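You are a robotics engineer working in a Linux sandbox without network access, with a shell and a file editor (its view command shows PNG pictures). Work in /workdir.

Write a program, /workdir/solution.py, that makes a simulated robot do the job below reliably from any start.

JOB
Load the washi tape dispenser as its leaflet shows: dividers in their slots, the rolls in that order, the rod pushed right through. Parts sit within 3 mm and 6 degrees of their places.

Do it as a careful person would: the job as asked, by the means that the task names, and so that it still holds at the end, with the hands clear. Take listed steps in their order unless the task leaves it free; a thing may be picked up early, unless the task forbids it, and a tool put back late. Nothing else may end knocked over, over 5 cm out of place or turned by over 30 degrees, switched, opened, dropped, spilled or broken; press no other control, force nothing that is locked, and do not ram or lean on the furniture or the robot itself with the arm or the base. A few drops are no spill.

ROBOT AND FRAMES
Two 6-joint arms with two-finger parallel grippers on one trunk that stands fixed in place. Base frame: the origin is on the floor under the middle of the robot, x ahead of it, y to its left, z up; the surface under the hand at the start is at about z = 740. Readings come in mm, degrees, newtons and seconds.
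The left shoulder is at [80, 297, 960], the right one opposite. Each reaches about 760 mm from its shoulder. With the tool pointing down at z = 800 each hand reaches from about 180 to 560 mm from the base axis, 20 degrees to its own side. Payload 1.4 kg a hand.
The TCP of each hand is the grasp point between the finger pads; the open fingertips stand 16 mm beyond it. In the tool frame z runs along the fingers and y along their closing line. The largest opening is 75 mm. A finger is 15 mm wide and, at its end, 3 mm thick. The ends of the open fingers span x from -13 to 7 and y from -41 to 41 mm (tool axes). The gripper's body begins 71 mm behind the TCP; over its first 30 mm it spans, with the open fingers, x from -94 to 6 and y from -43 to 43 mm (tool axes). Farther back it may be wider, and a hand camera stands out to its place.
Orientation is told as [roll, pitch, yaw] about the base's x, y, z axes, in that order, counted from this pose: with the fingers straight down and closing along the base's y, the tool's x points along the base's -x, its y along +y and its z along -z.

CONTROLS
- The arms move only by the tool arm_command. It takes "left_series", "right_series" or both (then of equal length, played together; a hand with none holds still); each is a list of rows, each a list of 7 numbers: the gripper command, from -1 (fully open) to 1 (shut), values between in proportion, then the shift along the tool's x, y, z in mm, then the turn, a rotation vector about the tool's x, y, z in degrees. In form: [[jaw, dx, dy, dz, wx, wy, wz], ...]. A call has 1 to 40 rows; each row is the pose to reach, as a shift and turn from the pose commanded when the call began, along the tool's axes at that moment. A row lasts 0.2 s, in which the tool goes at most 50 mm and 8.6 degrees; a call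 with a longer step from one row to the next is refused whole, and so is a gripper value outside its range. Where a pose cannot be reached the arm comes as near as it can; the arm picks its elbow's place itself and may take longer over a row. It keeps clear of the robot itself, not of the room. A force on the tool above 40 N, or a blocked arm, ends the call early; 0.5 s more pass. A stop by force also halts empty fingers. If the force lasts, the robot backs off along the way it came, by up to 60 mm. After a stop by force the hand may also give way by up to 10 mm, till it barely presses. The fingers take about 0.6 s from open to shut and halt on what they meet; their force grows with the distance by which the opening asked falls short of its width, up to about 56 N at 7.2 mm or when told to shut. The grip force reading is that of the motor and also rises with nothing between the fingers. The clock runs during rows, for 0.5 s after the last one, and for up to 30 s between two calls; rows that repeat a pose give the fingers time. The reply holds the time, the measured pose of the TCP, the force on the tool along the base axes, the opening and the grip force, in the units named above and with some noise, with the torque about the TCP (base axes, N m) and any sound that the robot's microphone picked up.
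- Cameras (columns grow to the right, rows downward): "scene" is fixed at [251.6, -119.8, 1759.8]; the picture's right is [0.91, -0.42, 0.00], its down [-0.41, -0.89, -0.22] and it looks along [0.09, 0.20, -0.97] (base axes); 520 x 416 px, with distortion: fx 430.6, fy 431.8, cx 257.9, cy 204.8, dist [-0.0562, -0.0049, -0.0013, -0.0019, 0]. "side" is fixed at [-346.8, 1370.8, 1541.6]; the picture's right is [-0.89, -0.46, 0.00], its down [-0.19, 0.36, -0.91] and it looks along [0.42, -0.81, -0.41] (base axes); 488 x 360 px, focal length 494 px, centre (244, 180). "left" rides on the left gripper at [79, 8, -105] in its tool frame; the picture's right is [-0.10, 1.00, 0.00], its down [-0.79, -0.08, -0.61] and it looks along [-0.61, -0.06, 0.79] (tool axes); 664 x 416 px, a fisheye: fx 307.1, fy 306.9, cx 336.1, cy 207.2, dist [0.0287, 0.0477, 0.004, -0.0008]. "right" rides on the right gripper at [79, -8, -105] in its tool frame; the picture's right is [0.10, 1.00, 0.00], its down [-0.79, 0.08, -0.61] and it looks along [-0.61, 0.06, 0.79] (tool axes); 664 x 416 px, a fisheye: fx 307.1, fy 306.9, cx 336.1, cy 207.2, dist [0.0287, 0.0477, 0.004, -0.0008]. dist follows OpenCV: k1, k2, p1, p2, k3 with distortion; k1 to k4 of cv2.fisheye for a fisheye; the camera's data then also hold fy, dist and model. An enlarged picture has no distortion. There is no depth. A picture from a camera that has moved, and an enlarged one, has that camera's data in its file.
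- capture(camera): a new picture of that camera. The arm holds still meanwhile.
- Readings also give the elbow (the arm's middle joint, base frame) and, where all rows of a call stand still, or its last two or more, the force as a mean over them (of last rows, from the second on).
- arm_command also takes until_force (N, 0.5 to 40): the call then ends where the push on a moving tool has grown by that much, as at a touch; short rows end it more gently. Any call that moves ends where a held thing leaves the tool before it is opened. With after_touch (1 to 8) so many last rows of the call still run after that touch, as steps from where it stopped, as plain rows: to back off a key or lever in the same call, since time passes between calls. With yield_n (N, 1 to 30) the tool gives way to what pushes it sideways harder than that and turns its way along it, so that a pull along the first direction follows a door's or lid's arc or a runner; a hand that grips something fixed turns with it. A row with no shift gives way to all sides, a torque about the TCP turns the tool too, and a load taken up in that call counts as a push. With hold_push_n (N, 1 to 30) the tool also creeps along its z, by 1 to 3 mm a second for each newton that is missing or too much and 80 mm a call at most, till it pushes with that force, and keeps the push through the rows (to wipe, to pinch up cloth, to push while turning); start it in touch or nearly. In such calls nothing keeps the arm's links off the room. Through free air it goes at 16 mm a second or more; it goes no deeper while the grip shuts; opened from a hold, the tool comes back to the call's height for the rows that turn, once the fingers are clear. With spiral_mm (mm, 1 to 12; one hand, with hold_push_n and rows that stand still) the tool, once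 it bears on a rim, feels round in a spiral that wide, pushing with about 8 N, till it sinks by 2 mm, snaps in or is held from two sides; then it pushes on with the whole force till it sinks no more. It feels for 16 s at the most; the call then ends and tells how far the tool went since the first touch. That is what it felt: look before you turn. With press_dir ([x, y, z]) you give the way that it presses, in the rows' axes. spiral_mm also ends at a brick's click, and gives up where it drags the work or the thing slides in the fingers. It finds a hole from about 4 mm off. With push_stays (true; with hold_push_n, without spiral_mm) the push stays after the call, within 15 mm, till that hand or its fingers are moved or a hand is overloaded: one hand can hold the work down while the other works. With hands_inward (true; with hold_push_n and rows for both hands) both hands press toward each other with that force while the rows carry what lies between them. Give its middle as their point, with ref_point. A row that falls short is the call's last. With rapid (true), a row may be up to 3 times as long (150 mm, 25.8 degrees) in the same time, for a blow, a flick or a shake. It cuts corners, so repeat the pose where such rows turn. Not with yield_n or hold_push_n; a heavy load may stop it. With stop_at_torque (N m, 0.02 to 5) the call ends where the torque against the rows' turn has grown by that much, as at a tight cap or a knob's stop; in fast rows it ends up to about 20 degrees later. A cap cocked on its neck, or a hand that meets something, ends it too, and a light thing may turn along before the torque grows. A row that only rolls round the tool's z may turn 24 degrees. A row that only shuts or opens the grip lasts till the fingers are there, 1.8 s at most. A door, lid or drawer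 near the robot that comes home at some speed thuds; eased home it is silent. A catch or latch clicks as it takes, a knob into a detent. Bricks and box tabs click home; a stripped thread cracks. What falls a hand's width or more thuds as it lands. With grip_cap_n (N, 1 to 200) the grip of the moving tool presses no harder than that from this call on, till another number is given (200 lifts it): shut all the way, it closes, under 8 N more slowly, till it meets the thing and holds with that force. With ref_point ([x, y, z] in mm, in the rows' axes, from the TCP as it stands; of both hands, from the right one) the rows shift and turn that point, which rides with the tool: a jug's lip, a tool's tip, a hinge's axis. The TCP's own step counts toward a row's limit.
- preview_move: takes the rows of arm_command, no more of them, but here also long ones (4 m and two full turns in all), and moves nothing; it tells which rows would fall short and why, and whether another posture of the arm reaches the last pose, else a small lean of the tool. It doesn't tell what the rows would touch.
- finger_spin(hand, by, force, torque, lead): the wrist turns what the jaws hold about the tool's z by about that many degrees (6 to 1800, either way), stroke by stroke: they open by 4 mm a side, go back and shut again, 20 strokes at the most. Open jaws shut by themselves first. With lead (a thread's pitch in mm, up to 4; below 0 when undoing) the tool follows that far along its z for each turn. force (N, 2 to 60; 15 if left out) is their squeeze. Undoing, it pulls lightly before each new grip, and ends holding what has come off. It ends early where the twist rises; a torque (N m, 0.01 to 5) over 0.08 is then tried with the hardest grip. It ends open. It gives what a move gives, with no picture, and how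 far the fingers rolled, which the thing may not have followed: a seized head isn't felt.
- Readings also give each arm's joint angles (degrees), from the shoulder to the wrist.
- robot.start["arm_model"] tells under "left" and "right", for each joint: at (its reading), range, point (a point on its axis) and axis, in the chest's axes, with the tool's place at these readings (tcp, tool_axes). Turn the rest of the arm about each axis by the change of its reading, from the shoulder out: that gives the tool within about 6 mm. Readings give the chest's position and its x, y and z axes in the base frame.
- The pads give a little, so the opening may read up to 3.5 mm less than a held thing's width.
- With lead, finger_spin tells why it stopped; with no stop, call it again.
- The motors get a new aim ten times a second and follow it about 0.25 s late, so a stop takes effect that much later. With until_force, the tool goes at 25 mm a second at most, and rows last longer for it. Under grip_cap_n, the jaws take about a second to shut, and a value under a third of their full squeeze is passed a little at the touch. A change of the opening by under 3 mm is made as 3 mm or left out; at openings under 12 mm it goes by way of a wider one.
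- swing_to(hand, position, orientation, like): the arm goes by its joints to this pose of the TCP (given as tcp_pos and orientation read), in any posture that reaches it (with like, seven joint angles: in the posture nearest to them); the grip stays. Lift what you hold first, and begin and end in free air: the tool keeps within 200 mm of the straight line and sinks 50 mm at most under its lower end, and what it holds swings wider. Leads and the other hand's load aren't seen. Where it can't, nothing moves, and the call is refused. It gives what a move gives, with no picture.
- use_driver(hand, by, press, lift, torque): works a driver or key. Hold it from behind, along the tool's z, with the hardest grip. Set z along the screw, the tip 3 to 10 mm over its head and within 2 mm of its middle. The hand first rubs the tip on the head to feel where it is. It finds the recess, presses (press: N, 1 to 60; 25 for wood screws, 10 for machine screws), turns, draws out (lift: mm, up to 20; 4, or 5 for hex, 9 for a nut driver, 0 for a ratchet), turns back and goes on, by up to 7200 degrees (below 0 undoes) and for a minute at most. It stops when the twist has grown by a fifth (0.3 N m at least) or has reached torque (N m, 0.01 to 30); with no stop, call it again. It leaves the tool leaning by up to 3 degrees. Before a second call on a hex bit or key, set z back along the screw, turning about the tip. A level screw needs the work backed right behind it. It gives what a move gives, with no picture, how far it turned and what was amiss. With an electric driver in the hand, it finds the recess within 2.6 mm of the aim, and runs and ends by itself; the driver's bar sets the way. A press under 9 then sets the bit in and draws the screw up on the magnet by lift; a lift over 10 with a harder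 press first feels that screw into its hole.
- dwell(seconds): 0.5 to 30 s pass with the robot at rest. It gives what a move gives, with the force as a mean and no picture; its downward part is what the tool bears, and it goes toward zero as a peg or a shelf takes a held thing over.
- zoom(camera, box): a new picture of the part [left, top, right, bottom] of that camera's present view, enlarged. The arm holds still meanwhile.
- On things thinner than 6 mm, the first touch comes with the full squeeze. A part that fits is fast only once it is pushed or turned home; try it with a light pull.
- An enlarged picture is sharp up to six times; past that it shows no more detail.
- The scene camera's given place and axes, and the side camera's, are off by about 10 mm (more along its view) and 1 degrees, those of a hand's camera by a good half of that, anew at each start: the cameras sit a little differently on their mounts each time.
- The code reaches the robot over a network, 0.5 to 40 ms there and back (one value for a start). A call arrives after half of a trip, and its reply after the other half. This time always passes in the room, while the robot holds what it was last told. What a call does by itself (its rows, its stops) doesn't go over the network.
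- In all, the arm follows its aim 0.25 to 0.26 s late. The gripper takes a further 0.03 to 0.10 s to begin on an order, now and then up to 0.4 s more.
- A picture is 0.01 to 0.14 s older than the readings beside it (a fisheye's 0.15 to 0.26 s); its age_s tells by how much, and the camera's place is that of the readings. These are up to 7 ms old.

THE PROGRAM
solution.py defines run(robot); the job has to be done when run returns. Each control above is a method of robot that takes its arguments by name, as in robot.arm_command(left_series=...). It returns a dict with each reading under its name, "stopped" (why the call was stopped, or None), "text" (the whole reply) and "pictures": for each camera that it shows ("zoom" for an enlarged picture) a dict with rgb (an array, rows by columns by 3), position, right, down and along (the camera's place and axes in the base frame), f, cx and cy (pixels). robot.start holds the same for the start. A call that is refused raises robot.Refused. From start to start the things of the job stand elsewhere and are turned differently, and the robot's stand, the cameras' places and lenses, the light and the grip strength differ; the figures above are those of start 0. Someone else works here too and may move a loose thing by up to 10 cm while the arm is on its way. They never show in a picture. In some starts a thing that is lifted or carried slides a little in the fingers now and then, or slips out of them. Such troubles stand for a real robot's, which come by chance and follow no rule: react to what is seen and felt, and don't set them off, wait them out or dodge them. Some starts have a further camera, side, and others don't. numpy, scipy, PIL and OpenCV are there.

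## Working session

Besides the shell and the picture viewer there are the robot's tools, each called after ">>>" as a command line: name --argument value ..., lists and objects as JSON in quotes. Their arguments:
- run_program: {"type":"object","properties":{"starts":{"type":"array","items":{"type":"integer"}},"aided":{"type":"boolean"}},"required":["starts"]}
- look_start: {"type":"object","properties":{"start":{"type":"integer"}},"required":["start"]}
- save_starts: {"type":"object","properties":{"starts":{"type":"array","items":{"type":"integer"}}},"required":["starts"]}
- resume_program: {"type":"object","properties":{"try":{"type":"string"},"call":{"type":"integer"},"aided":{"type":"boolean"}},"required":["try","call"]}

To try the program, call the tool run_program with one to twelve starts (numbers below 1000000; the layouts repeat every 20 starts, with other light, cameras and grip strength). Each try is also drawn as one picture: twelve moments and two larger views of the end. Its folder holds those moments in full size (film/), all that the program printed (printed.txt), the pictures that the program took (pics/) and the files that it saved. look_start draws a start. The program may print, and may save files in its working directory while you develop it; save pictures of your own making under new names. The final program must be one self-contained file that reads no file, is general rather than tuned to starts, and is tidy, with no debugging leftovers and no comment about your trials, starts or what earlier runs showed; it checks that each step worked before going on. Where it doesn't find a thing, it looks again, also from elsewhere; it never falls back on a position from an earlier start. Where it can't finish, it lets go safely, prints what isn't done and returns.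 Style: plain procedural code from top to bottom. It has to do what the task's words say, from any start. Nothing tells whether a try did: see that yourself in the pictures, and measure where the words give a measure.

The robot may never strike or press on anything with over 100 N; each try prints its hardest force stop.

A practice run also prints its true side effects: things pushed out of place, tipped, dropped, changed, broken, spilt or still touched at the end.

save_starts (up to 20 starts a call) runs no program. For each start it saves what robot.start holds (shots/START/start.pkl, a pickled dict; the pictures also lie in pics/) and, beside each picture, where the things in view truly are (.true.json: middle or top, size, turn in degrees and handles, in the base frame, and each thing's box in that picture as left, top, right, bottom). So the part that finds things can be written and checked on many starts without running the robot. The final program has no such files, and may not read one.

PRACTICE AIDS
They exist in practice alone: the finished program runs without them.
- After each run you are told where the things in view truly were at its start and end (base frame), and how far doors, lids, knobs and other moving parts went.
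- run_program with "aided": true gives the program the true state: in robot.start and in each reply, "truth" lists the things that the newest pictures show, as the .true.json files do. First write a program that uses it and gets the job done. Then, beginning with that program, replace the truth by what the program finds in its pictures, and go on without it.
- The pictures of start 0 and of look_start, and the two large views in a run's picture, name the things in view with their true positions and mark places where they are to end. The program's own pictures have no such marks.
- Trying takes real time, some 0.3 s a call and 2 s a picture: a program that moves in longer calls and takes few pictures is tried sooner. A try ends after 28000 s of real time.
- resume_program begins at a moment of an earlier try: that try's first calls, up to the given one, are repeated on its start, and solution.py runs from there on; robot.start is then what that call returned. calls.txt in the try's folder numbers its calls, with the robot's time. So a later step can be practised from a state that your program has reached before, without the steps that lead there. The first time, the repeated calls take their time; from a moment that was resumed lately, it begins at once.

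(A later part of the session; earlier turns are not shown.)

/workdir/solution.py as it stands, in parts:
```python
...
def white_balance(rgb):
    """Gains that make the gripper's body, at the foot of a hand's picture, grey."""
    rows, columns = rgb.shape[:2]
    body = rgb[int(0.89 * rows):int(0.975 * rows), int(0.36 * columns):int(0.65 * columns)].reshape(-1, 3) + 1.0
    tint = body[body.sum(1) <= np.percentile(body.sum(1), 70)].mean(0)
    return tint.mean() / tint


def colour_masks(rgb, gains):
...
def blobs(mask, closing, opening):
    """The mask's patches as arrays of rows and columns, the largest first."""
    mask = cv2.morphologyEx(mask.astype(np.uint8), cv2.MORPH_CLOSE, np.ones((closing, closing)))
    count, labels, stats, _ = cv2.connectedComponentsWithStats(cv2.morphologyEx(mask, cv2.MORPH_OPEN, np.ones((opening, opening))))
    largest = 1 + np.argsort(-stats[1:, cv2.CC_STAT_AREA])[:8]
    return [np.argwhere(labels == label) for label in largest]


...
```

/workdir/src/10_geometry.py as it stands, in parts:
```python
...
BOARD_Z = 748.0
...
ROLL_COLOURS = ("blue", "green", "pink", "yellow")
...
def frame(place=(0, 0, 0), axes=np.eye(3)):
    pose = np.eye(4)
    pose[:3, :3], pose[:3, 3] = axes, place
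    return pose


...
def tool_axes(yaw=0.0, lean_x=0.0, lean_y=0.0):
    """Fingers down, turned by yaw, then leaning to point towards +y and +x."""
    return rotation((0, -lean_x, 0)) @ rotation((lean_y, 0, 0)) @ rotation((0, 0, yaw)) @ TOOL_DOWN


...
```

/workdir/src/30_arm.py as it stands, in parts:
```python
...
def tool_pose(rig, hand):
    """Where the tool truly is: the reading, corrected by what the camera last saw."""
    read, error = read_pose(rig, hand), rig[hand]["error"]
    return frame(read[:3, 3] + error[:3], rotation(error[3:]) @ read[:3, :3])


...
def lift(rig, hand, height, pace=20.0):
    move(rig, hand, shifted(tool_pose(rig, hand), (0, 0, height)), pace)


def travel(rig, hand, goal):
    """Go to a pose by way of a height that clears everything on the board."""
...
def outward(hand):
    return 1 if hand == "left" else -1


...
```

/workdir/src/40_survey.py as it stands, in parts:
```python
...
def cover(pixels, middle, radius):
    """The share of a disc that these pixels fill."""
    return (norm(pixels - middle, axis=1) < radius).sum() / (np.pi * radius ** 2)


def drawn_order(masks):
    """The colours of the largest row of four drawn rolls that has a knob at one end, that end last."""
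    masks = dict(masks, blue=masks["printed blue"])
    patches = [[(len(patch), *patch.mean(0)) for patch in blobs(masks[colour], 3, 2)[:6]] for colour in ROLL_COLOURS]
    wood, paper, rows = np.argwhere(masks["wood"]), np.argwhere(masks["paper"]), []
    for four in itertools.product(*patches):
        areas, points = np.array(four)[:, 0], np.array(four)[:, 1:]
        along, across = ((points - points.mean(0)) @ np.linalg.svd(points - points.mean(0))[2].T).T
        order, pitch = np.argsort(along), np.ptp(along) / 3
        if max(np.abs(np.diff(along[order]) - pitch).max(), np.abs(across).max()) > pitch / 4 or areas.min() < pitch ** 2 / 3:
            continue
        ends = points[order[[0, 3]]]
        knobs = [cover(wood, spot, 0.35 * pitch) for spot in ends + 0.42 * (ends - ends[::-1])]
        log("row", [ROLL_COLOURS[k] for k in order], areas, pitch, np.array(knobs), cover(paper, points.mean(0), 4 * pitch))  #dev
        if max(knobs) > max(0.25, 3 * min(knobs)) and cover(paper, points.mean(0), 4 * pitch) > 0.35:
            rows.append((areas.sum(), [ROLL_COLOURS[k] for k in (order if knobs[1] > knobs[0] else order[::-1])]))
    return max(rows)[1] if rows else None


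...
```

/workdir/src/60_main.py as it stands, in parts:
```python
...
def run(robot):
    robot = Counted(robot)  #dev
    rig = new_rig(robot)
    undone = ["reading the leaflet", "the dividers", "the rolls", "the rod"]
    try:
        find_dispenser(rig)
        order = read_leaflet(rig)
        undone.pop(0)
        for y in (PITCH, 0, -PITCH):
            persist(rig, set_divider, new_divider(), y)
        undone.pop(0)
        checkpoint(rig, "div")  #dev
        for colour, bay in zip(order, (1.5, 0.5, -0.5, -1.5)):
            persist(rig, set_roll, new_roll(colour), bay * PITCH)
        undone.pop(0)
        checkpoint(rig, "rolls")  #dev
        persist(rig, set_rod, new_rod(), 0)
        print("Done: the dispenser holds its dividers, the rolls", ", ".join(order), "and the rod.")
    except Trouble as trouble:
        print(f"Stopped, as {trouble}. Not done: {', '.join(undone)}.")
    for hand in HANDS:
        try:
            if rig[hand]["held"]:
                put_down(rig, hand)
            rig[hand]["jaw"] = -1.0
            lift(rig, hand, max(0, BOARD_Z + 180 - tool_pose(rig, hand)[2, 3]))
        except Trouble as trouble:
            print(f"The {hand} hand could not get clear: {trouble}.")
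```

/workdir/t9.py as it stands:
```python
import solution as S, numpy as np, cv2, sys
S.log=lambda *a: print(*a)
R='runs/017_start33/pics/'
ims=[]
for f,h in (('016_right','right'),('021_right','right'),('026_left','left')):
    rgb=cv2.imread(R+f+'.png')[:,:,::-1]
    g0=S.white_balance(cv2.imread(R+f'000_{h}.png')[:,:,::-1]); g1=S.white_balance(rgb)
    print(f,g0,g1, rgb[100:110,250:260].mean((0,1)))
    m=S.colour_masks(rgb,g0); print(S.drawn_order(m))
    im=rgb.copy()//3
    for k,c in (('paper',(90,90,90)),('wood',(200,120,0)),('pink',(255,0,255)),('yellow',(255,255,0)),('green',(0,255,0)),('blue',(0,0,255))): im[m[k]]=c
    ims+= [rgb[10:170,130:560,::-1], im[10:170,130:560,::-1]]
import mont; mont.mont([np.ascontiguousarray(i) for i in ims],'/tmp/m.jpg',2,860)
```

View /workdir/runs/018_start21/film.png

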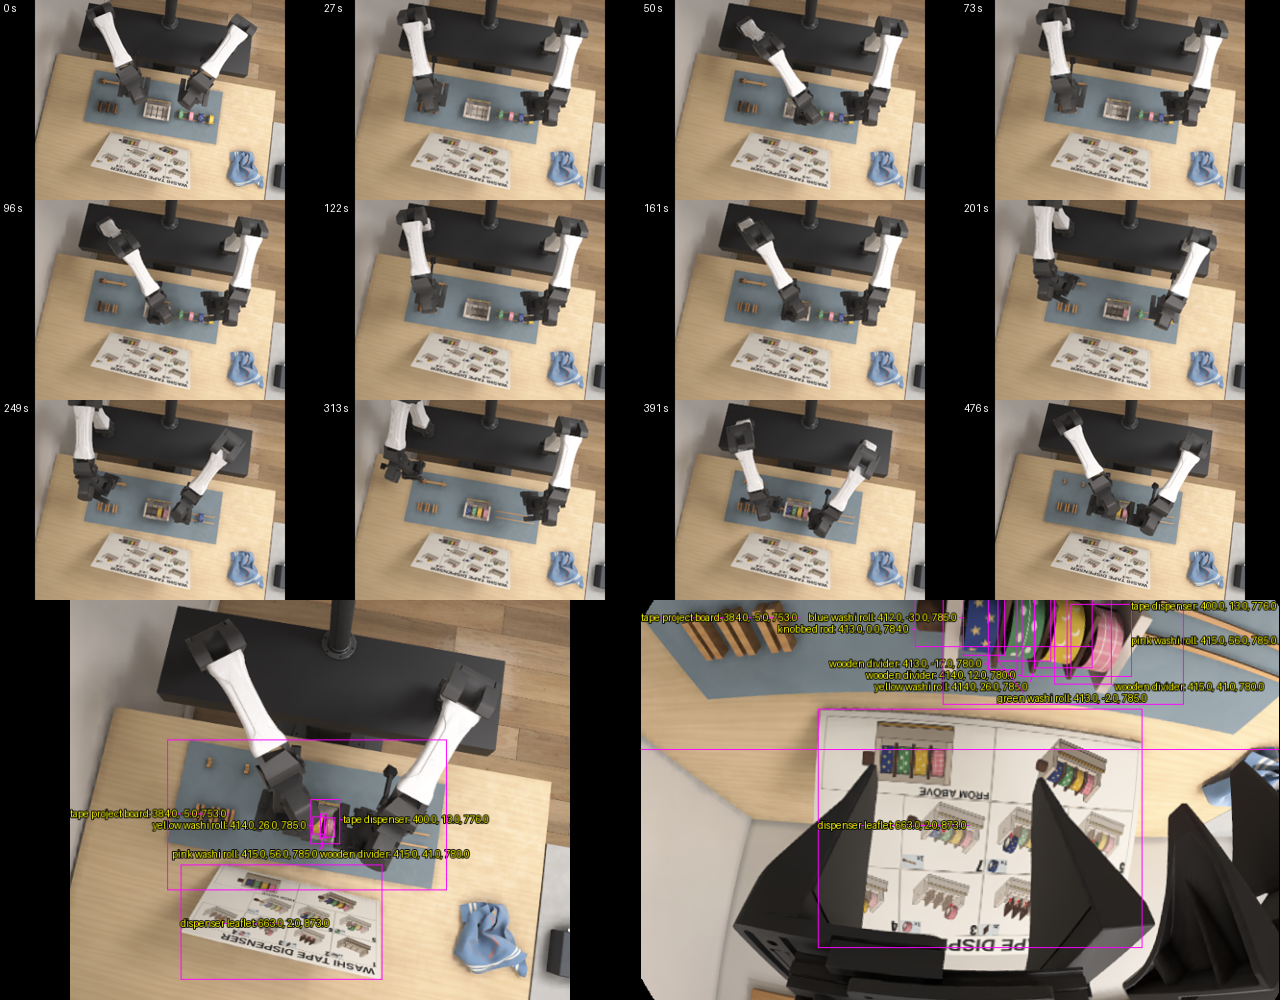

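```bash
cd /workdir && cat > t10.py <<'EOF'
import solution as S, numpy as np, cv2
R='runs/017_start33/pics/'
rgb=cv2.imread(R+'021_right.png')[:,:,::-1]; g0=S.white_balance(cv2.imread(R+f'000_right.png')[:,:,::-1])
m=S.colour_masks(rgb,g0)
for k in ('printed blue','green','yellow','pink'): print(k,[(len(p),*p.mean(0).round().astype(int).tolist()) for p in S.blobs(m[k],3,2)])
EOF
python3 t10.py
```

```text
printed blue [(1546, 10, 319), (1460, 13, 424), (1271, 54, 634), (871, 26, 514), (723, 130, 649), (393, 37, 565), (361, 13, 233), (246, 91, 393)]
green [(231, 93, 409), (207, 30, 653), (71, 361, 491), (66, 116, 538), (6, 180, 546)]
yellow [(269, 95, 424), (102, 120, 545), (82, 405, 481), (45, 229, 359), (20, 243, 326)]
pink [(257, 97, 439), (88, 125, 553), (34, 395, 537), (31, 244, 397), (13, 164, 490)]
```

```bash
cd /workdir && cat > ed.py <<'EOF'
def sub(path, old, new, count=1):
    s=open(path).read()
    assert old in s, (path, old[:60])
    open(path,'w').write(s.replace(old,new,count))
def span(path, a, b, new):
    s=open(path).read(); i=s.index(a); j=s.index(b,i) if b else len(s)
    open(path,'w').write(s[:i]+new+s[j:])
g='src/10_geometry.py'; f='src/20_fit.py'; a='src/30_arm.py'; s='src/40_survey.py'; p='src/50_parts.py'; m='src/60_main.py'
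EOF
python3 - <<'EOF'
from ed import *
sub(s,'''    masks = dict(masks, blue=masks["printed blue"])
    patches = [[(len(patch), *patch.mean(0)) for patch in blobs(masks[colour], 3, 2)[:6]] for colour in ROLL_COLOURS]
    wood, paper, rows = np.argwhere(masks["wood"]), np.argwhere(masks["paper"]), []''','''    masks, sheet = dict(masks, blue=masks["printed blue"]), cv2.blur(masks["paper"] * 1.0, (91, 91)) > 0.45
    patches = [[(len(patch), *patch.mean(0)) for patch in blobs(masks[colour] & sheet, 3, 2)] for colour in ROLL_COLOURS]
    wood, rows = np.argwhere(masks["wood"]), []''')
sub(s,', cover(paper, points.mean(0), 4 * pitch))  #dev',')  #dev')
sub(s,' and cover(paper, points.mean(0), 4 * pitch) > 0.35:',':')
sub(m,'''            lift(rig, hand, max(0, BOARD_Z + 180 - tool_pose(rig, hand)[2, 3]))''','''            travel(rig, hand, frame((330, outward(hand) * 270, 980), tool_axes()))''')
EOF
./mk.sh; python3 t9.py | grep -v ^0; python3 t6.py | grep -v "   row" | head
```

```text
row ['blue', 'green', 'yellow', 'pink'] [245. 262. 297. 310.] 16.71779639223726 [0.79026892 0.        ]
row ['blue', 'green', 'yellow', 'pink'] [106. 100. 119. 133.] 9.982749162644783 [0.286818 0.      ]
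['pink', 'yellow', 'green', 'blue']
row ['blue', 'green', 'yellow', 'pink'] [246. 231. 257. 269.] 15.323068084671098 [0.89641186 0.        ]
row ['blue', 'green', 'yellow', 'pink'] [ 76.  66.  88. 102.] 8.274027477771808 [0.22773583 0.        ]
['pink', 'yellow', 'green', 'blue']
row ['blue', 'green', 'yellow', 'pink'] [245. 243. 325. 313.] 16.19213943478519 [0.53517933 0.        ]
row ['blue', 'green', 'yellow', 'pink'] [157. 168. 180. 195.] 12.474319947297994 [0.35067078 0.        ]
['pink', 'yellow', 'green', 'blue']
014_start3 ['pink', 'yellow', 'green', 'blue']
014_start13 ['pink', 'yellow', 'green', 'blue']
0 left ['pink', 'yellow', 'green', 'blue']
0 right ['pink', 'yellow', 'green', 'blue']
1 right ['pink', 'yellow', 'green', 'blue']
3 left ['pink', 'yellow', 'green', 'blue']
4 left ['pink', 'yellow', 'green', 'blue']
4 right ['pink', 'yellow', 'green', 'blue']
6 right ['pink', 'yellow', 'green', 'blue']
7 left ['pink', 'yellow', 'green', 'blue']
```

>>> run_program --starts '[42,44,45,46,47,48]'

```text
start 42: the program ran to its end; ended at 443 s after 498 calls; force stops 0; side effects: none; picture: runs/019_start42/film.png
truly, at the start (base frame, mm): wooden divider middle [484.0, -154.0, 772.0], turned -90.0 degrees; wooden divider middle [484.0, -194.0, 772.0], turned -90.0 degrees; wooden divider middle [484.0, -234.0, 772.0], turned -90.0 degrees; pink washi roll middle [454.0, 242.0, 771.0], turned 0.0 degrees; yellow washi roll middle [454.0, 346.0, 771.0], turned 0.0 degrees; green washi roll middle [454.0, 190.0, 771.0], turned 0.0 degrees; blue washi roll middle [454.0, 294.0, 771.0], turned 0.0 degrees; knobbed rod middle [349.0, -191.0, 766.0], turned 1.0 degrees
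truly, at the end (base frame, mm): wooden divider middle [466.0, 89.0, 780.0], turned -91.0 degrees; wooden divider middle [465.0, 31.0, 780.0], turned -91.0 degrees; wooden divider middle [466.0, 60.0, 780.0], turned -91.0 degrees; pink washi roll middle [466.0, 104.0, 785.0], turned -1.0 degrees; yellow washi roll middle [466.0, 74.0, 785.0], turned -1.0 degrees; green washi roll middle [465.0, 45.0, 785.0], turned -1.0 degrees; blue washi roll middle [465.0, 18.0, 785.0], turned -1.0 degrees; knobbed rod middle [465.0, 48.0, 785.0], turned 179.0 degrees; tape dispenser middle [451.0, 61.0, 776.0], turned -91.0 degrees; tape project board middle [434.0, 45.0, 753.0], turned -90.0 degrees
Done: the dispenser holds its dividers, the rolls pink, yellow, green, blue and the rod.

start 44: the program ran to its end; ended at 406 s after 408 calls; force stops 0; side effects: none; picture: runs/019_start44/film.png
truly, at the start (base frame, mm): wooden divider middle [384.0, -254.0, 772.0], turned -90.0 degrees; wooden divider middle [384.0, -294.0, 772.0], turned -90.0 degrees; wooden divider middle [384.0, -334.0, 772.0], turned -90.0 degrees; pink washi roll middle [354.0, 142.0, 771.0], turned 0.0 degrees; yellow washi roll middle [354.0, 246.0, 771.0], turned 0.0 degrees; green washi roll middle [354.0, 90.0, 771.0], turned 0.0 degrees; blue washi roll middle [354.0, 194.0, 771.0], turned 0.0 degrees; knobbed rod middle [249.0, -291.0, 766.0], turned 1.0 degrees; tape dispenser middle [350.0, -34.0, 776.0], turned -90.0 degrees; tape project board middle [334.0, -54.0, 753.0], turned -90.0 degrees; dispenser leaflet middle [621.0, -9.0, 873.0], turned -94.0 degrees
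truly, at the end (base frame, mm): wooden divider middle [365.0, -34.0, 780.0], turned -90.0 degrees; wooden divider middle [365.0, -5.0, 780.0], turned -90.0 degrees; wooden divider middle [365.0, -62.0, 780.0], turned -90.0 degrees; pink washi roll middle [364.0, 10.0, 785.0], turned -180.0 degrees; yellow washi roll middle [365.0, -20.0, 785.0], turned -1.0 degrees; green washi roll middle [365.0, -48.0, 785.0], turned 0.0 degrees; blue washi roll middle [261.0, 141.0, 772.0], turned -1.0 degrees; knobbed rod middle [249.0, -291.0, 766.0], turned 1.0 degrees; tape project board middle [334.0, -54.0, 753.0], turned -90.0 degrees; tape dispenser middle [350.0, -34.0, 776.0], turned -90.0 degrees; painting cloth middle [561.0, 457.0, 760.0], its own corners [[543.0, 454.0, 741.0], [502.0, 376.0, 747.0], [606.0, 427.0, 741.0], [656.0, 563.0, 758.0]], 29% lying open; dispenser leaflet middle [621.0, -9.0, 873.0], turned -94.0 degrees
Setting the green roll failed: the green roll is not where it was.
Setting the blue roll failed: the blue roll is not where it was.
Setting the blue roll failed: the dispenser is not where it was.
Setting the blue roll failed: the dispenser is not where it was.
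Setting the blue roll failed: the dispenser is not where it was.
Setting the blue roll failed: the dispenser is not where it was.
Stopped, as the blue roll could not be set. Not done: the rolls, the rod.

start 45: the program ran to its end; ended at 434 s after 479 calls; force stops 0; side effects: none; picture: runs/019_start45/film.png
truly, at the start (base frame, mm): wooden divider middle [384.0, -154.0, 772.0], turned -90.0 degrees; wooden divider middle [384.0, -194.0, 772.0], turned -90.0 degrees; wooden divider middle [384.0, -234.0, 772.0], turned -90.0 degrees; pink washi roll middle [354.0, 242.0, 771.0], turned 0.0 degrees; yellow washi roll middle [354.0, 346.0, 771.0], turned 0.0 degrees; green washi roll middle [354.0, 190.0, 771.0], turned 0.0 degrees; blue washi roll middle [354.0, 294.0, 771.0], turned 0.0 degrees; knobbed rod middle [249.0, -191.0, 766.0], turned 1.0 degrees; tape dispenser middle [350.0, 66.0, 776.0], turned -90.0 degrees; tape project board middle [334.0, 46.0, 753.0], turned -90.0 degrees; dispenser leaflet middle [646.0, 178.0, 873.0], turned -101.0 degrees
truly, at the end (base frame, mm): wooden divider middle [366.0, 88.0, 780.0], turned -91.0 degrees; wooden divider middle [365.0, 31.0, 780.0], turned -91.0 degrees; wooden divider middle [365.0, 60.0, 780.0], turned -91.0 degrees; pink washi roll middle [365.0, 103.0, 785.0], turned -1.0 degrees; yellow washi roll middle [365.0, 74.0, 785.0], turned 0.0 degrees; green washi roll middle [365.0, 47.0, 785.0], turned 0.0 degrees; blue washi roll middle [364.0, 15.0, 785.0], turned 179.0 degrees; knobbed rod middle [364.0, 47.0, 785.0], turned 180.0 degrees; tape dispenser middle [351.0, 59.0, 776.0], turned -91.0 degrees; tape project board middle [334.0, 44.0, 753.0],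 turned -90.0 degrees; dispenser leaflet middle [646.0, 178.0, 873.0], turned -101.0 degrees; painting cloth middle [561.0, 557.0, 760.0], its own corners [[543.0, 554.0, 741.0], [502.0, 476.0, 747.0], [606.0, 527.0, 741.0], [656.0, 663.0, 758.0]], 29% lying open
Done: the dispenser holds its dividers, the rolls pink, yellow, green, blue and the rod.

start 46: the program ran to its end; ended at 552 s after 580 calls; force stops 0; side effects: none; picture: runs/019_start46/film.png
truly, at the start (base frame, mm): wooden divider middle [434.0, -204.0, 772.0], turned -90.0 degrees; wooden divider middle [434.0, -244.0, 772.0], turned -90.0 degrees; wooden divider middle [434.0, -284.0, 772.0], turned -90.0 degrees; pink washi roll middle [404.0, 192.0, 771.0], turned 0.0 degrees; yellow washi roll middle [404.0, 296.0, 771.0], turned 0.0 degrees; green washi roll middle [404.0, 140.0, 771.0], turned 0.0 degrees; blue washi roll middle [404.0, 244.0, 771.0], turned 0.0 degrees; knobbed rod middle [299.0, -241.0, 766.0], turned 1.0 degrees; tape dispenser middle [400.0, 16.0, 776.0], turned -90.0 degrees; tape project board middle [384.0, -4.0, 753.0], turned -90.0 degrees; dispenser leaflet middle [654.0, 28.0, 873.0], turned -94.0 degrees
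truly, at the end (base frame, mm): wooden divider middle [414.0, 14.0, 780.0], turned -92.0 degrees; wooden divider middle [415.0, 42.0, 780.0], turned -92.0 degrees; wooden divider middle [413.0, -15.0, 780.0], turned -92.0 degrees; pink washi roll middle [415.0, 58.0, 785.0], turned 178.0 degrees; yellow washi roll middle [414.0, 28.0, 785.0], turned -2.0 degrees; green washi roll middle [413.0, 2.0, 785.0], turned 178.0 degrees; blue washi roll middle [412.0, -29.0, 785.0], turned 177.0 degrees; knobbed rod middle [413.0, 1.0, 785.0], turned 178.0 degrees; tape dispenser middle [400.0, 14.0, 776.0], turned -92.0 degrees; tape project board middle [384.0, -5.0, 753.0], turned -90.0 degrees; dispenser leaflet middle [654.0, 28.0, 873.0], turned -94.0 degrees; painting cloth middle [611.0, 507.0, 760.0], its own corners [[593.0, 504.0, 741.0], [552.0, 426.0, 747.0], [656.0, 477.0, 741.0], [706.0, 613.0, 758.0]], 29% lying open
Setting the green roll failed: the dispenser is not where it was.
Done: the dispenser holds its dividers, the rolls pink, yellow, green, blue and the rod.

start 47: the program ran to its end; ended at 505 s after 513 calls; force stops 0; side effects: none; picture: runs/019_start47/film.png
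truly, at the start (base frame, mm): wooden divider middle [384.0, -254.0, 772.0], turned -90.0 degrees; wooden divider middle [384.0, -294.0, 772.0], turned -90.0 degrees; wooden divider middle [384.0, -334.0, 772.0], turned -90.0 degrees; pink washi roll middle [354.0, 142.0, 771.0], turned 0.0 degrees; yellow washi roll middle [354.0, 246.0, 771.0], turned 0.0 degrees; green washi roll middle [354.0, 90.0, 771.0], turned 0.0 degrees; blue washi roll middle [354.0, 194.0, 771.0], turned 0.0 degrees; knobbed rod middle [249.0, -291.0, 766.0], turned 1.0 degrees; tape dispenser middle [350.0, -34.0, 776.0], turned -90.0 degrees; tape project board middle [334.0, -54.0, 753.0], turned -90.0 degrees; dispenser leaflet middle [658.0, -118.0, 873.0], turned -77.0 degrees
truly, at the end (base frame, mm): wooden divider middle [364.0, -7.0, 780.0], turned -90.0 degrees; wooden divider middle [364.0, -36.0, 780.0], turned -90.0 degrees; wooden divider middle [364.0, -64.0, 780.0], turned -90.0 degrees; pink washi roll middle [364.0, 7.0, 786.0], turned 180.0 degrees; yellow washi roll middle [364.0, -21.0, 786.0], turned 180.0 degrees; green washi roll middle [364.0, -49.0, 786.0], turned 179.0 degrees; blue washi roll middle [363.0, -78.0, 785.0], turned 180.0 degrees; knobbed rod middle [364.0, -48.0, 785.0], turned 0.0 degrees; tape project board middle [334.0, -54.0, 753.0], turned -90.0 degrees; tape dispenser middle [350.0, -35.0, 776.0], turned -90.0 degrees; painting cloth middle [561.0, 457.0, 760.0], its own corners [[543.0, 454.0, 741.0], [502.0, 376.0, 747.0], [606.0, 427.0, 741.0], [655.0, 563.0, 758.0]], 29% lying open; dispenser leaflet middle [658.0, -118.0, 873.0], turned -77.0 degrees
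Done: the dispenser holds its dividers, the rolls pink, yellow, green, blue and the rod.

start 48: the program ran to its end; ended at 478 s after 512 calls; force stops 0; side effects: tape pink on the floor; picture: runs/019_start48/film.png
truly, at the start (base frame, mm): wooden divider middle [434.0, -304.0, 772.0], turned -90.0 degrees; wooden divider middle [434.0, -344.0, 772.0], turned -90.0 degrees; wooden divider middle [434.0, -384.0, 772.0], turned -90.0 degrees; pink washi roll middle [404.0, 92.0, 771.0], turned 0.0 degrees; yellow washi roll middle [404.0, 196.0, 771.0], turned 0.0 degrees; green washi roll middle [404.0, 40.0, 771.0], turned 0.0 degrees; blue washi roll middle [404.0, 144.0, 771.0], turned 0.0 degrees; knobbed rod middle [299.0, -341.0, 766.0], turned 1.0 degrees; painting cloth middle [611.0, 407.0, 760.0], its own corners [[593.0, 404.0, 741.0], [552.0, 326.0, 747.0], [656.0, 377.0, 741.0], [706.0, 513.0, 758.0]], 29% lying open; address label middle [587.0, 632.0, 815.0], turned -90.0 degrees
truly, at the end (base frame, mm): wooden divider middle [415.0, -119.0, 780.0], turned -90.0 degrees; wooden divider middle [415.0, -90.0, 780.0], turned -90.0 degrees; wooden divider middle [416.0, -60.0, 780.0], turned -90.0 degrees; pink washi roll middle [971.0, -688.0, 23.0], turned -176.0 degrees; yellow washi roll middle [416.0, -76.0, 785.0], turned 0.0 degrees; green washi roll middle [416.0, -103.0, 785.0], turned 0.0 degrees; blue washi roll middle [415.0, -134.0, 785.0], turned 0.0 degrees; knobbed rod middle [415.0, -102.0, 785.0], turned 0.0 degrees; tape project board middle [384.0, -105.0, 753.0], turned -90.0 degrees; tape dispenser middle [401.0, -89.0, 776.0], turned -90.0 degrees; painting cloth middle [611.0, 407.0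, 760.0], its own corners [[593.0, 404.0, 741.0], [552.0, 326.0, 747.0], [656.0, 377.0, 741.0], [706.0, 513.0, 758.0]], 29% lying open
Done: the dispenser holds its dividers, the rolls pink, yellow, green, blue and the rod.
```

```bash
cd /workdir; ./sm 48 | cut -c1-140; ./lg 48 | sed -n '/spot pink/,/RESULT pink/p' | cut -c1-190
```

```text
== /workdir/runs/019_start48
NOTE order ['pink', 'yellow', 'green', 'blue']
RESULT divider 0.73 [-0. -0.16 0.05 0.69 0.28 0.16] 66.90
RESULT divider 0.74 [0.11 -0.17 -0.16 0.22 0.21 0.2] 135.00
RESULT divider 0.71 [0.1 -0.21 -0.53 0.32 0.18 0.15] 181.60
RESULT pink roll 0.75 [0.63 1.57 0.03 0.25 0. -0.33] 219.80
RESULT yellow roll 0.81 [0.24 -0.98 0.54 0.44 0. -0.13] 252.90
RESULT green roll 0.72 [0.72 0.61 0.11 0.35 -0. 0.14] 287.10
RESULT blue roll 0.72 [-0.12 -1.76 0.1 0.2 -0. 0.19] 322.30
braced [-0.85 -2.22 -0.82 0.87 1.32 -0.87] [-2.1 13.6 23.5]
RESULT rod 64.57 [1.73 -125.33 37.3 -1.14 0. -0.11] 417.90
RESULT rod 125.24 [2.4 -64.66 33.96 0.64 0. 0.59] 470.90
4:2 5:5 5:6 5:6 6:9 8:10 11:11 20:12 32:11 45:12 60:14 67:16 70:18 60:1 65:2 65:5 66:7 66:9 66:12 67:14 84:10 95:13 103:12 121:11 125:15 125
spot pink roll left 25.77 0.70 [-10.3 175.23 23.61 0.03 -0. -0.25]
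spot pink roll left 11.18 0.31 [259.48 130.46 22.61 0.01 -0. -24.75]
rooms [28. 31. 34. 37. 39. 20. 8.]
 watch right 0.67 [0.7 -2.3 2.9 -0.1 -0.2 -0.1] err [3.5 0.1 1.9 0.2 -1.2 0.2]
loose pink roll 0.71 [1.07 -3.78 5.05 1.01 -0. 0.61] 87
loose pink roll 0.71 [0.1 -0.68 -0.46 -0.92 0. -0.76] 88
loose pink roll 0.74 [0.76 1.24 -0.16 -0.06 0. 0.14] 89
loose pink roll 0.73 [0.43 0.17 -0.09 0.02 0. 0.12] 90
closed 19.8 20.6 201.90
 watch left 0.65 [-6.3 -7.6 7.1 -0.3 0.6 -0.2] err [-0.3 16.4 -6.7 2.8 1.1 2.3]
held pink roll 0.70 [0.7 0.73 0.79] [4.02 50.39 91.84 1.42 -0.82 0.69] dT [-0.4 -0.7 -0.3 -0.2 -0.1 -0.] dG [-0.4 0.5 1. 1.2 -0. 0.6] F [-4.1 5.9 -0.4] 206.90 91
held pink roll 0.68 [0.68 0.7 0.77] [1.61 44.24 84.98 0.29 -0.1 0.23] dT [-0.3 0.9 0.7 -0.2 0.1 -0.1] dG [0. -0. -0.1 0.1 -0. -0.1] F [-1.1 1. -0.2] 209.20 93
held pink roll 0.68 [0.67 0.66 0.77] [0.1 43.05 83.89 0.19 0.01 0.11] dT [-0.2 0.2 0.3 0. 0. 0.1] dG [-0.1 -0. 0. -0.1 -0. 0.] F [-1.3 3.2 -1.3] 210.70 95
held pink roll 0.66 [0.67 0.68 0.72] [-1.4 41.54 69.61 -0.25 0.43 -0.18] dT [1.1 -0.9 -0.8 0.1 0.1 0.2] dG [-0. -0.1 -0. 0. -0. -0.1] F [-0.3 0.7 0.7] 212.80 97
held pink roll 0.64 [0.68 0.65 0.66] [0.12 41.51 52.61 -0.27 0.09 -0.2] dT [-0.1 0.3 0. -0.2 0.1 -0.] dG [0.2 -0.1 -0.1 -0.2 -0. -0.2] F [3. -2.6 -0.3] 214.70 99
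held pink roll 0.64 [0.67 0.69 0.59] [0.6 44.51 48.14 0.45 -0.15 -0.21] dT [-0.5 0.6 -0. 0.1 0. -0.2] dG [-0. -0. -0. 0.2 -0. -0.1] F [-1.2 1.7 0.3] 216.20 101
RESULT pink roll 0.75 [0.63 1.57 0.03 0.25 0. -0.33] 219.80
```

```bash
cd /workdir && ./lg 44 | sed -n '/RESULT yellow/,$p' | grep -v "^held" | cut -c1-150 | head -60; ./lg 46 | grep -B5 -A4 TROUBLE | cut -c1-170
```

```text
RESULT yellow roll 0.88 [0.58 -0.79 0.06 0.65 0. -0.42] 232.60
 watch right 0.75 [-0.2 0.2 0.4 0. -0.1 0.] err [-3.3 1.1 0.6 0.4 -1.7 4.9]
 watch left 0.66 [15.9 27.2 -23.5 3.5 -1.7 -0.4] err [-16.2 10.3 0.2 2.8 5.8 -0.9]
squared [350.4 -33.4 748. 0. 0. 1.9] [-17. 10.1 0.2 2.8 5.8 -0.8] [-3.5 0.9 0.6 0.4 -1.7 5.]
spot green roll left 27.41 0.79 [-10.46 124.32 24.65 0.3 -0. -0.05]
rooms [33. 36. 38. 35. 32. 28. 22.]
 watch right 0.75 [-0.6 0.5 0.4 0. 0.1 0.1] err [-3.6 0.5 0.1 0.4 -1.8 4.9]
loose green roll 0.49 [-3.83 -13.74 12.15 -4.51 -0. -1.63] 122
TROUBLE the green roll is not where it was 241.90 281
 watch left 0.69 [-1.7 15.9 -0.1 2.3 1. -0.3] err [-19.4 1.2 -9.1 0.5 4.7 -0.6]
 watch right 0.76 [1.5 -1.6 -0.8 -0.1 -0.1 -0.3] err [-3.9 1.6 0.6 0.4 -1.7 5.1]
squared [354.3 -33.5 748. 0. 0. 1.2] [-12.9 1.7 -9.1 0.6 4.7 -1.3] [-2.7 1.9 0.6 0.4 -1.7 4.5]
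 watch right 0.77 [0. -0.1 0.2 0. 0.1 -0.] err [-2.7 2.1 0.5 0.4 -1.8 4.5]
 watch left 0.68 [1.9 -13.8 -2.7 -1.7 -0.9 0.3] err [-10.2 9.7 0.9 2.2 5.7 -1.6]
squared [350.7 -34. 748. 0. 0. 1.9] [-16.3 8.4 0.9 2.2 5.7 -0.9] [-3.6 1.2 0.5 0.4 -1.8 5.2]
spot green roll left 27.95 0.82 [-9.64 123.45 23.25 0.11 -0. -0.16]
rooms [33. 36. 38. 36. 32. 28. 22.]
 watch right 0.74 [-0.1 -0.1 0.1 -0. -0. 0.] err [-3.6 1.2 0.3 0.4 -1.7 5.2]
loose green roll 0.53 [-3.28 -13.35 14.04 -4.79 -0. -1.29] 125
loose green roll 0.69 [-0.3 0.71 0.04 1.56 0. 1.58] 126
loose green roll 0.78 [-0.7 -0.23 -0.94 0.14 -0. 0.23] 127
closed 19.8 16.9 269.50
 watch left 0.53 [-14.2 -23.8 15.8 -4.1 1.7 0.2] err [-5.8 24.7 -14.4 6.4 4.2 -0.9]
RESULT green roll 0.79 [0.63 0.54 0.39 -0.18 -0. -0.18] 290.30
 watch right 0.75 [-0.8 0.3 0.4 -0.1 -0. 0.1] err [-3.2 -0.2 0.4 0.4 -1.7 5.]
 watch left 0.54 [23.4 23.4 -32.3 2.6 -4.9 -0.7] err [-10.3 10.4 14.9 3.7 8.7 -0.7]
NOTE dispenser [341.1 -30.6 748. 0. 0. 3.6] [-25.2 11.5 14.9 3.6 8.8 1.] [-5.9 2.4 0.4 0.5 -1.7 6.6]
spot blue roll left 26.84 0.37 [-7.19 235.14 23.82 -0.01 0. -1.]
rooms [25. 20. 16. 11. 8. 27. 20.]
 watch right 0.73 [-0.3 -0.1 0.2 -0. -0. 0.1] err [-5.9 2.5 0.2 0.5 -1.7 6.6]
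loose blue roll 0.45 [2.66 -10.41 26.06 -2.09 0. -2.81] 148
TROUBLE the blue roll is not where it was 299.90 345
 watch right 0.75 [-0.3 0.4 -0.1 0.1 -0. 0.1] err [-5.9 2.4 0.7 0.4 -1.7 6.5]
 watch left 0.60 [-2.5 21.6 5.6 5.2 4.2 -0.1] err [-35.4 4.9 -13.8 -1.4 4.3 0.9]
NOTE dispenser [354.9 -36.6 748. 0. 0. 1.1] [-12.1 1.4 -13.8 -1.3 4.3 -1.6] [-2.1 -2.3 0.7 0.4 -1.7 4.]
 watch right 0.76 [1.6 -1.6 0.2 -0. 0. -0.4] err [-2.3 -1.1 0.3 0.4 -1.7 4.4]
 watch left 0.67 [1.8 -18. -1.8 -3.4 -1.3 0.2] err [-8.7 6.8 2.1 2.1 5.7 -1.6]
squared [350.2 -34.2 748. 0. 0. 2.] [-16.3 8.3 2.1 2. 5.7 -0.8] [-3.8 0.8 0.3 0.4 -1.7 5.2]
spot blue roll left 24.14 0.70 [-9.57 227.49 23.68 0.15 -0. -0.12]
rooms [29. 26. 22. 17. 13. 23. 15.]
 watch right 0.72 [-0.1 -0.1 0.2 -0. 0. 0.] err [-3.8 0.9 0. 0.4 -1.7 5.2]
loose blue roll 0.73 [4.8 -3.73 13.91 -1.55 0. 0.4] 151
loose blue roll 0.85 [0.66 1.31 0.02 0.59 0. 0.49] 152
loose blue roll 0.86 [-0.11 0.22 -0.2 0.04 -0. 0.02] 153
closed 19.8 16.4 327.60
 watch left 0.33 [7.9 -25.6 -10.8 -5.1 -0.3 -0.1] err [-23.8 21.6 10.8 7.1 6.3 -0.4]
 watch left 0.33 [7.6 -26.4 -11.6 -5.3 -0.5 -0.] err [-23.2 22. 11.6 7.3 6.4 -0.5]
TROUBLE the dispenser is not where it was 333.80 372
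 watch left 0.64 [-0.4 5.2 0.9 1.3 1. -0.3] err [-20.2 6.9 -4.6 0.8 4.7 -0.5]
 watch right 0.75 [0.1 0.1 -0.4 -0. 0. -0.] err [-3.8 0.8 0.4 0.4 -1.8 5.2]
squared [354.4 -36.4 748. 0. 0. 1.2] [-12.9 5.3 -4.6 0.8 4.7 -1.3] [-2.6 -1. 0.4 0.4 -1.8 4.5]
 watch left 0.34 [9.5 -29. -22.2 -7.2 6.2 -0.5] err [-38. 15.4 12.3 8.2 -1.2 -0.4]
 watch left 0.26 [7.8 -26.5 -16.9 -6. -1.5 0.5] err [-17.5 16.9 10. 6.8 6.4 -1.6]
TROUBLE the dispenser is not where it was 350.60 381
 watch left 0.69 [0.5 5.8 4.6 -0.1 -0.2 -0.] err [-12.8 -0.6 -8.8 0.9 4.9 -1.2]
 watch right 0.75 [-1.2 1.6 0.1 0.1 -0. 0.3] err [-2.5 -2.2 0.6 0.4 -1.7 4.2]
squared [354.3 -32.8 748. 0. 0. 1.3] [-13.3 2.9 -8.8 0.9 4.9 -1.1] [-2.3 1.3 0.6 0.4 -1.7 4.3]
 watch left 0.26 [17.2 4. 5.6 -2.9 -10.4 1.9] err [-10.3 -6.7 -14.8 3.5 15.3 -3.]
 watch left 0.29 [14.1 -2.3 8.8 -5.1 -7.9 0.9] err [-12. -4.9 -20.2 5.7 13. -1.9]
TROUBLE the dispenser is not where it was 367.10 390
loose green roll 0.64 [0.94 0.95 0.64 0.42 0. 0.68] 137
loose green roll 0.63 [-0.71 -0.91 0.17 0.05 0. -0.21] 138
closed 19.8 20.8 294.20
 watch left 0.36 [-11.1 -15.7 18.3 -4.3 4.2 -0.1] err [-16.8 13.8 -7.5 4.7 2.7 2.9]
 watch left 0.37 [-11.4 -15.5 18.2 -3.8 4.2 -0.2] err [-16.6 14.6 -7.4 4.2 2.7 3.]
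TROUBLE the dispenser is not where it was 299.00 348
 watch left 0.62 [-4.5 12.4 8.3 0.6 3.8 -0.9] err [-29.3 -5.9 -3.1 -0.3 2.9 3.4]
 watch right 0.74 [-1.7 2.3 -0.5 0. 0.1 0.3] err [-3.9 -5.7 1.3 0.5 1.7 -0.]
NOTE dispenser [412.2 18.5 748. 0. 0. 1.4] [-5. 0.8 -3.1 -0.3 2.9 0.8] [-0. -0.5 1.3 0.6 1.7 -2.6]
 watch left 0.55 [-9.7 -25.6 2.9 -4. 0.2 0.6] err [3.9 18.1 -5.5 3.7 2.8 0.3]
```

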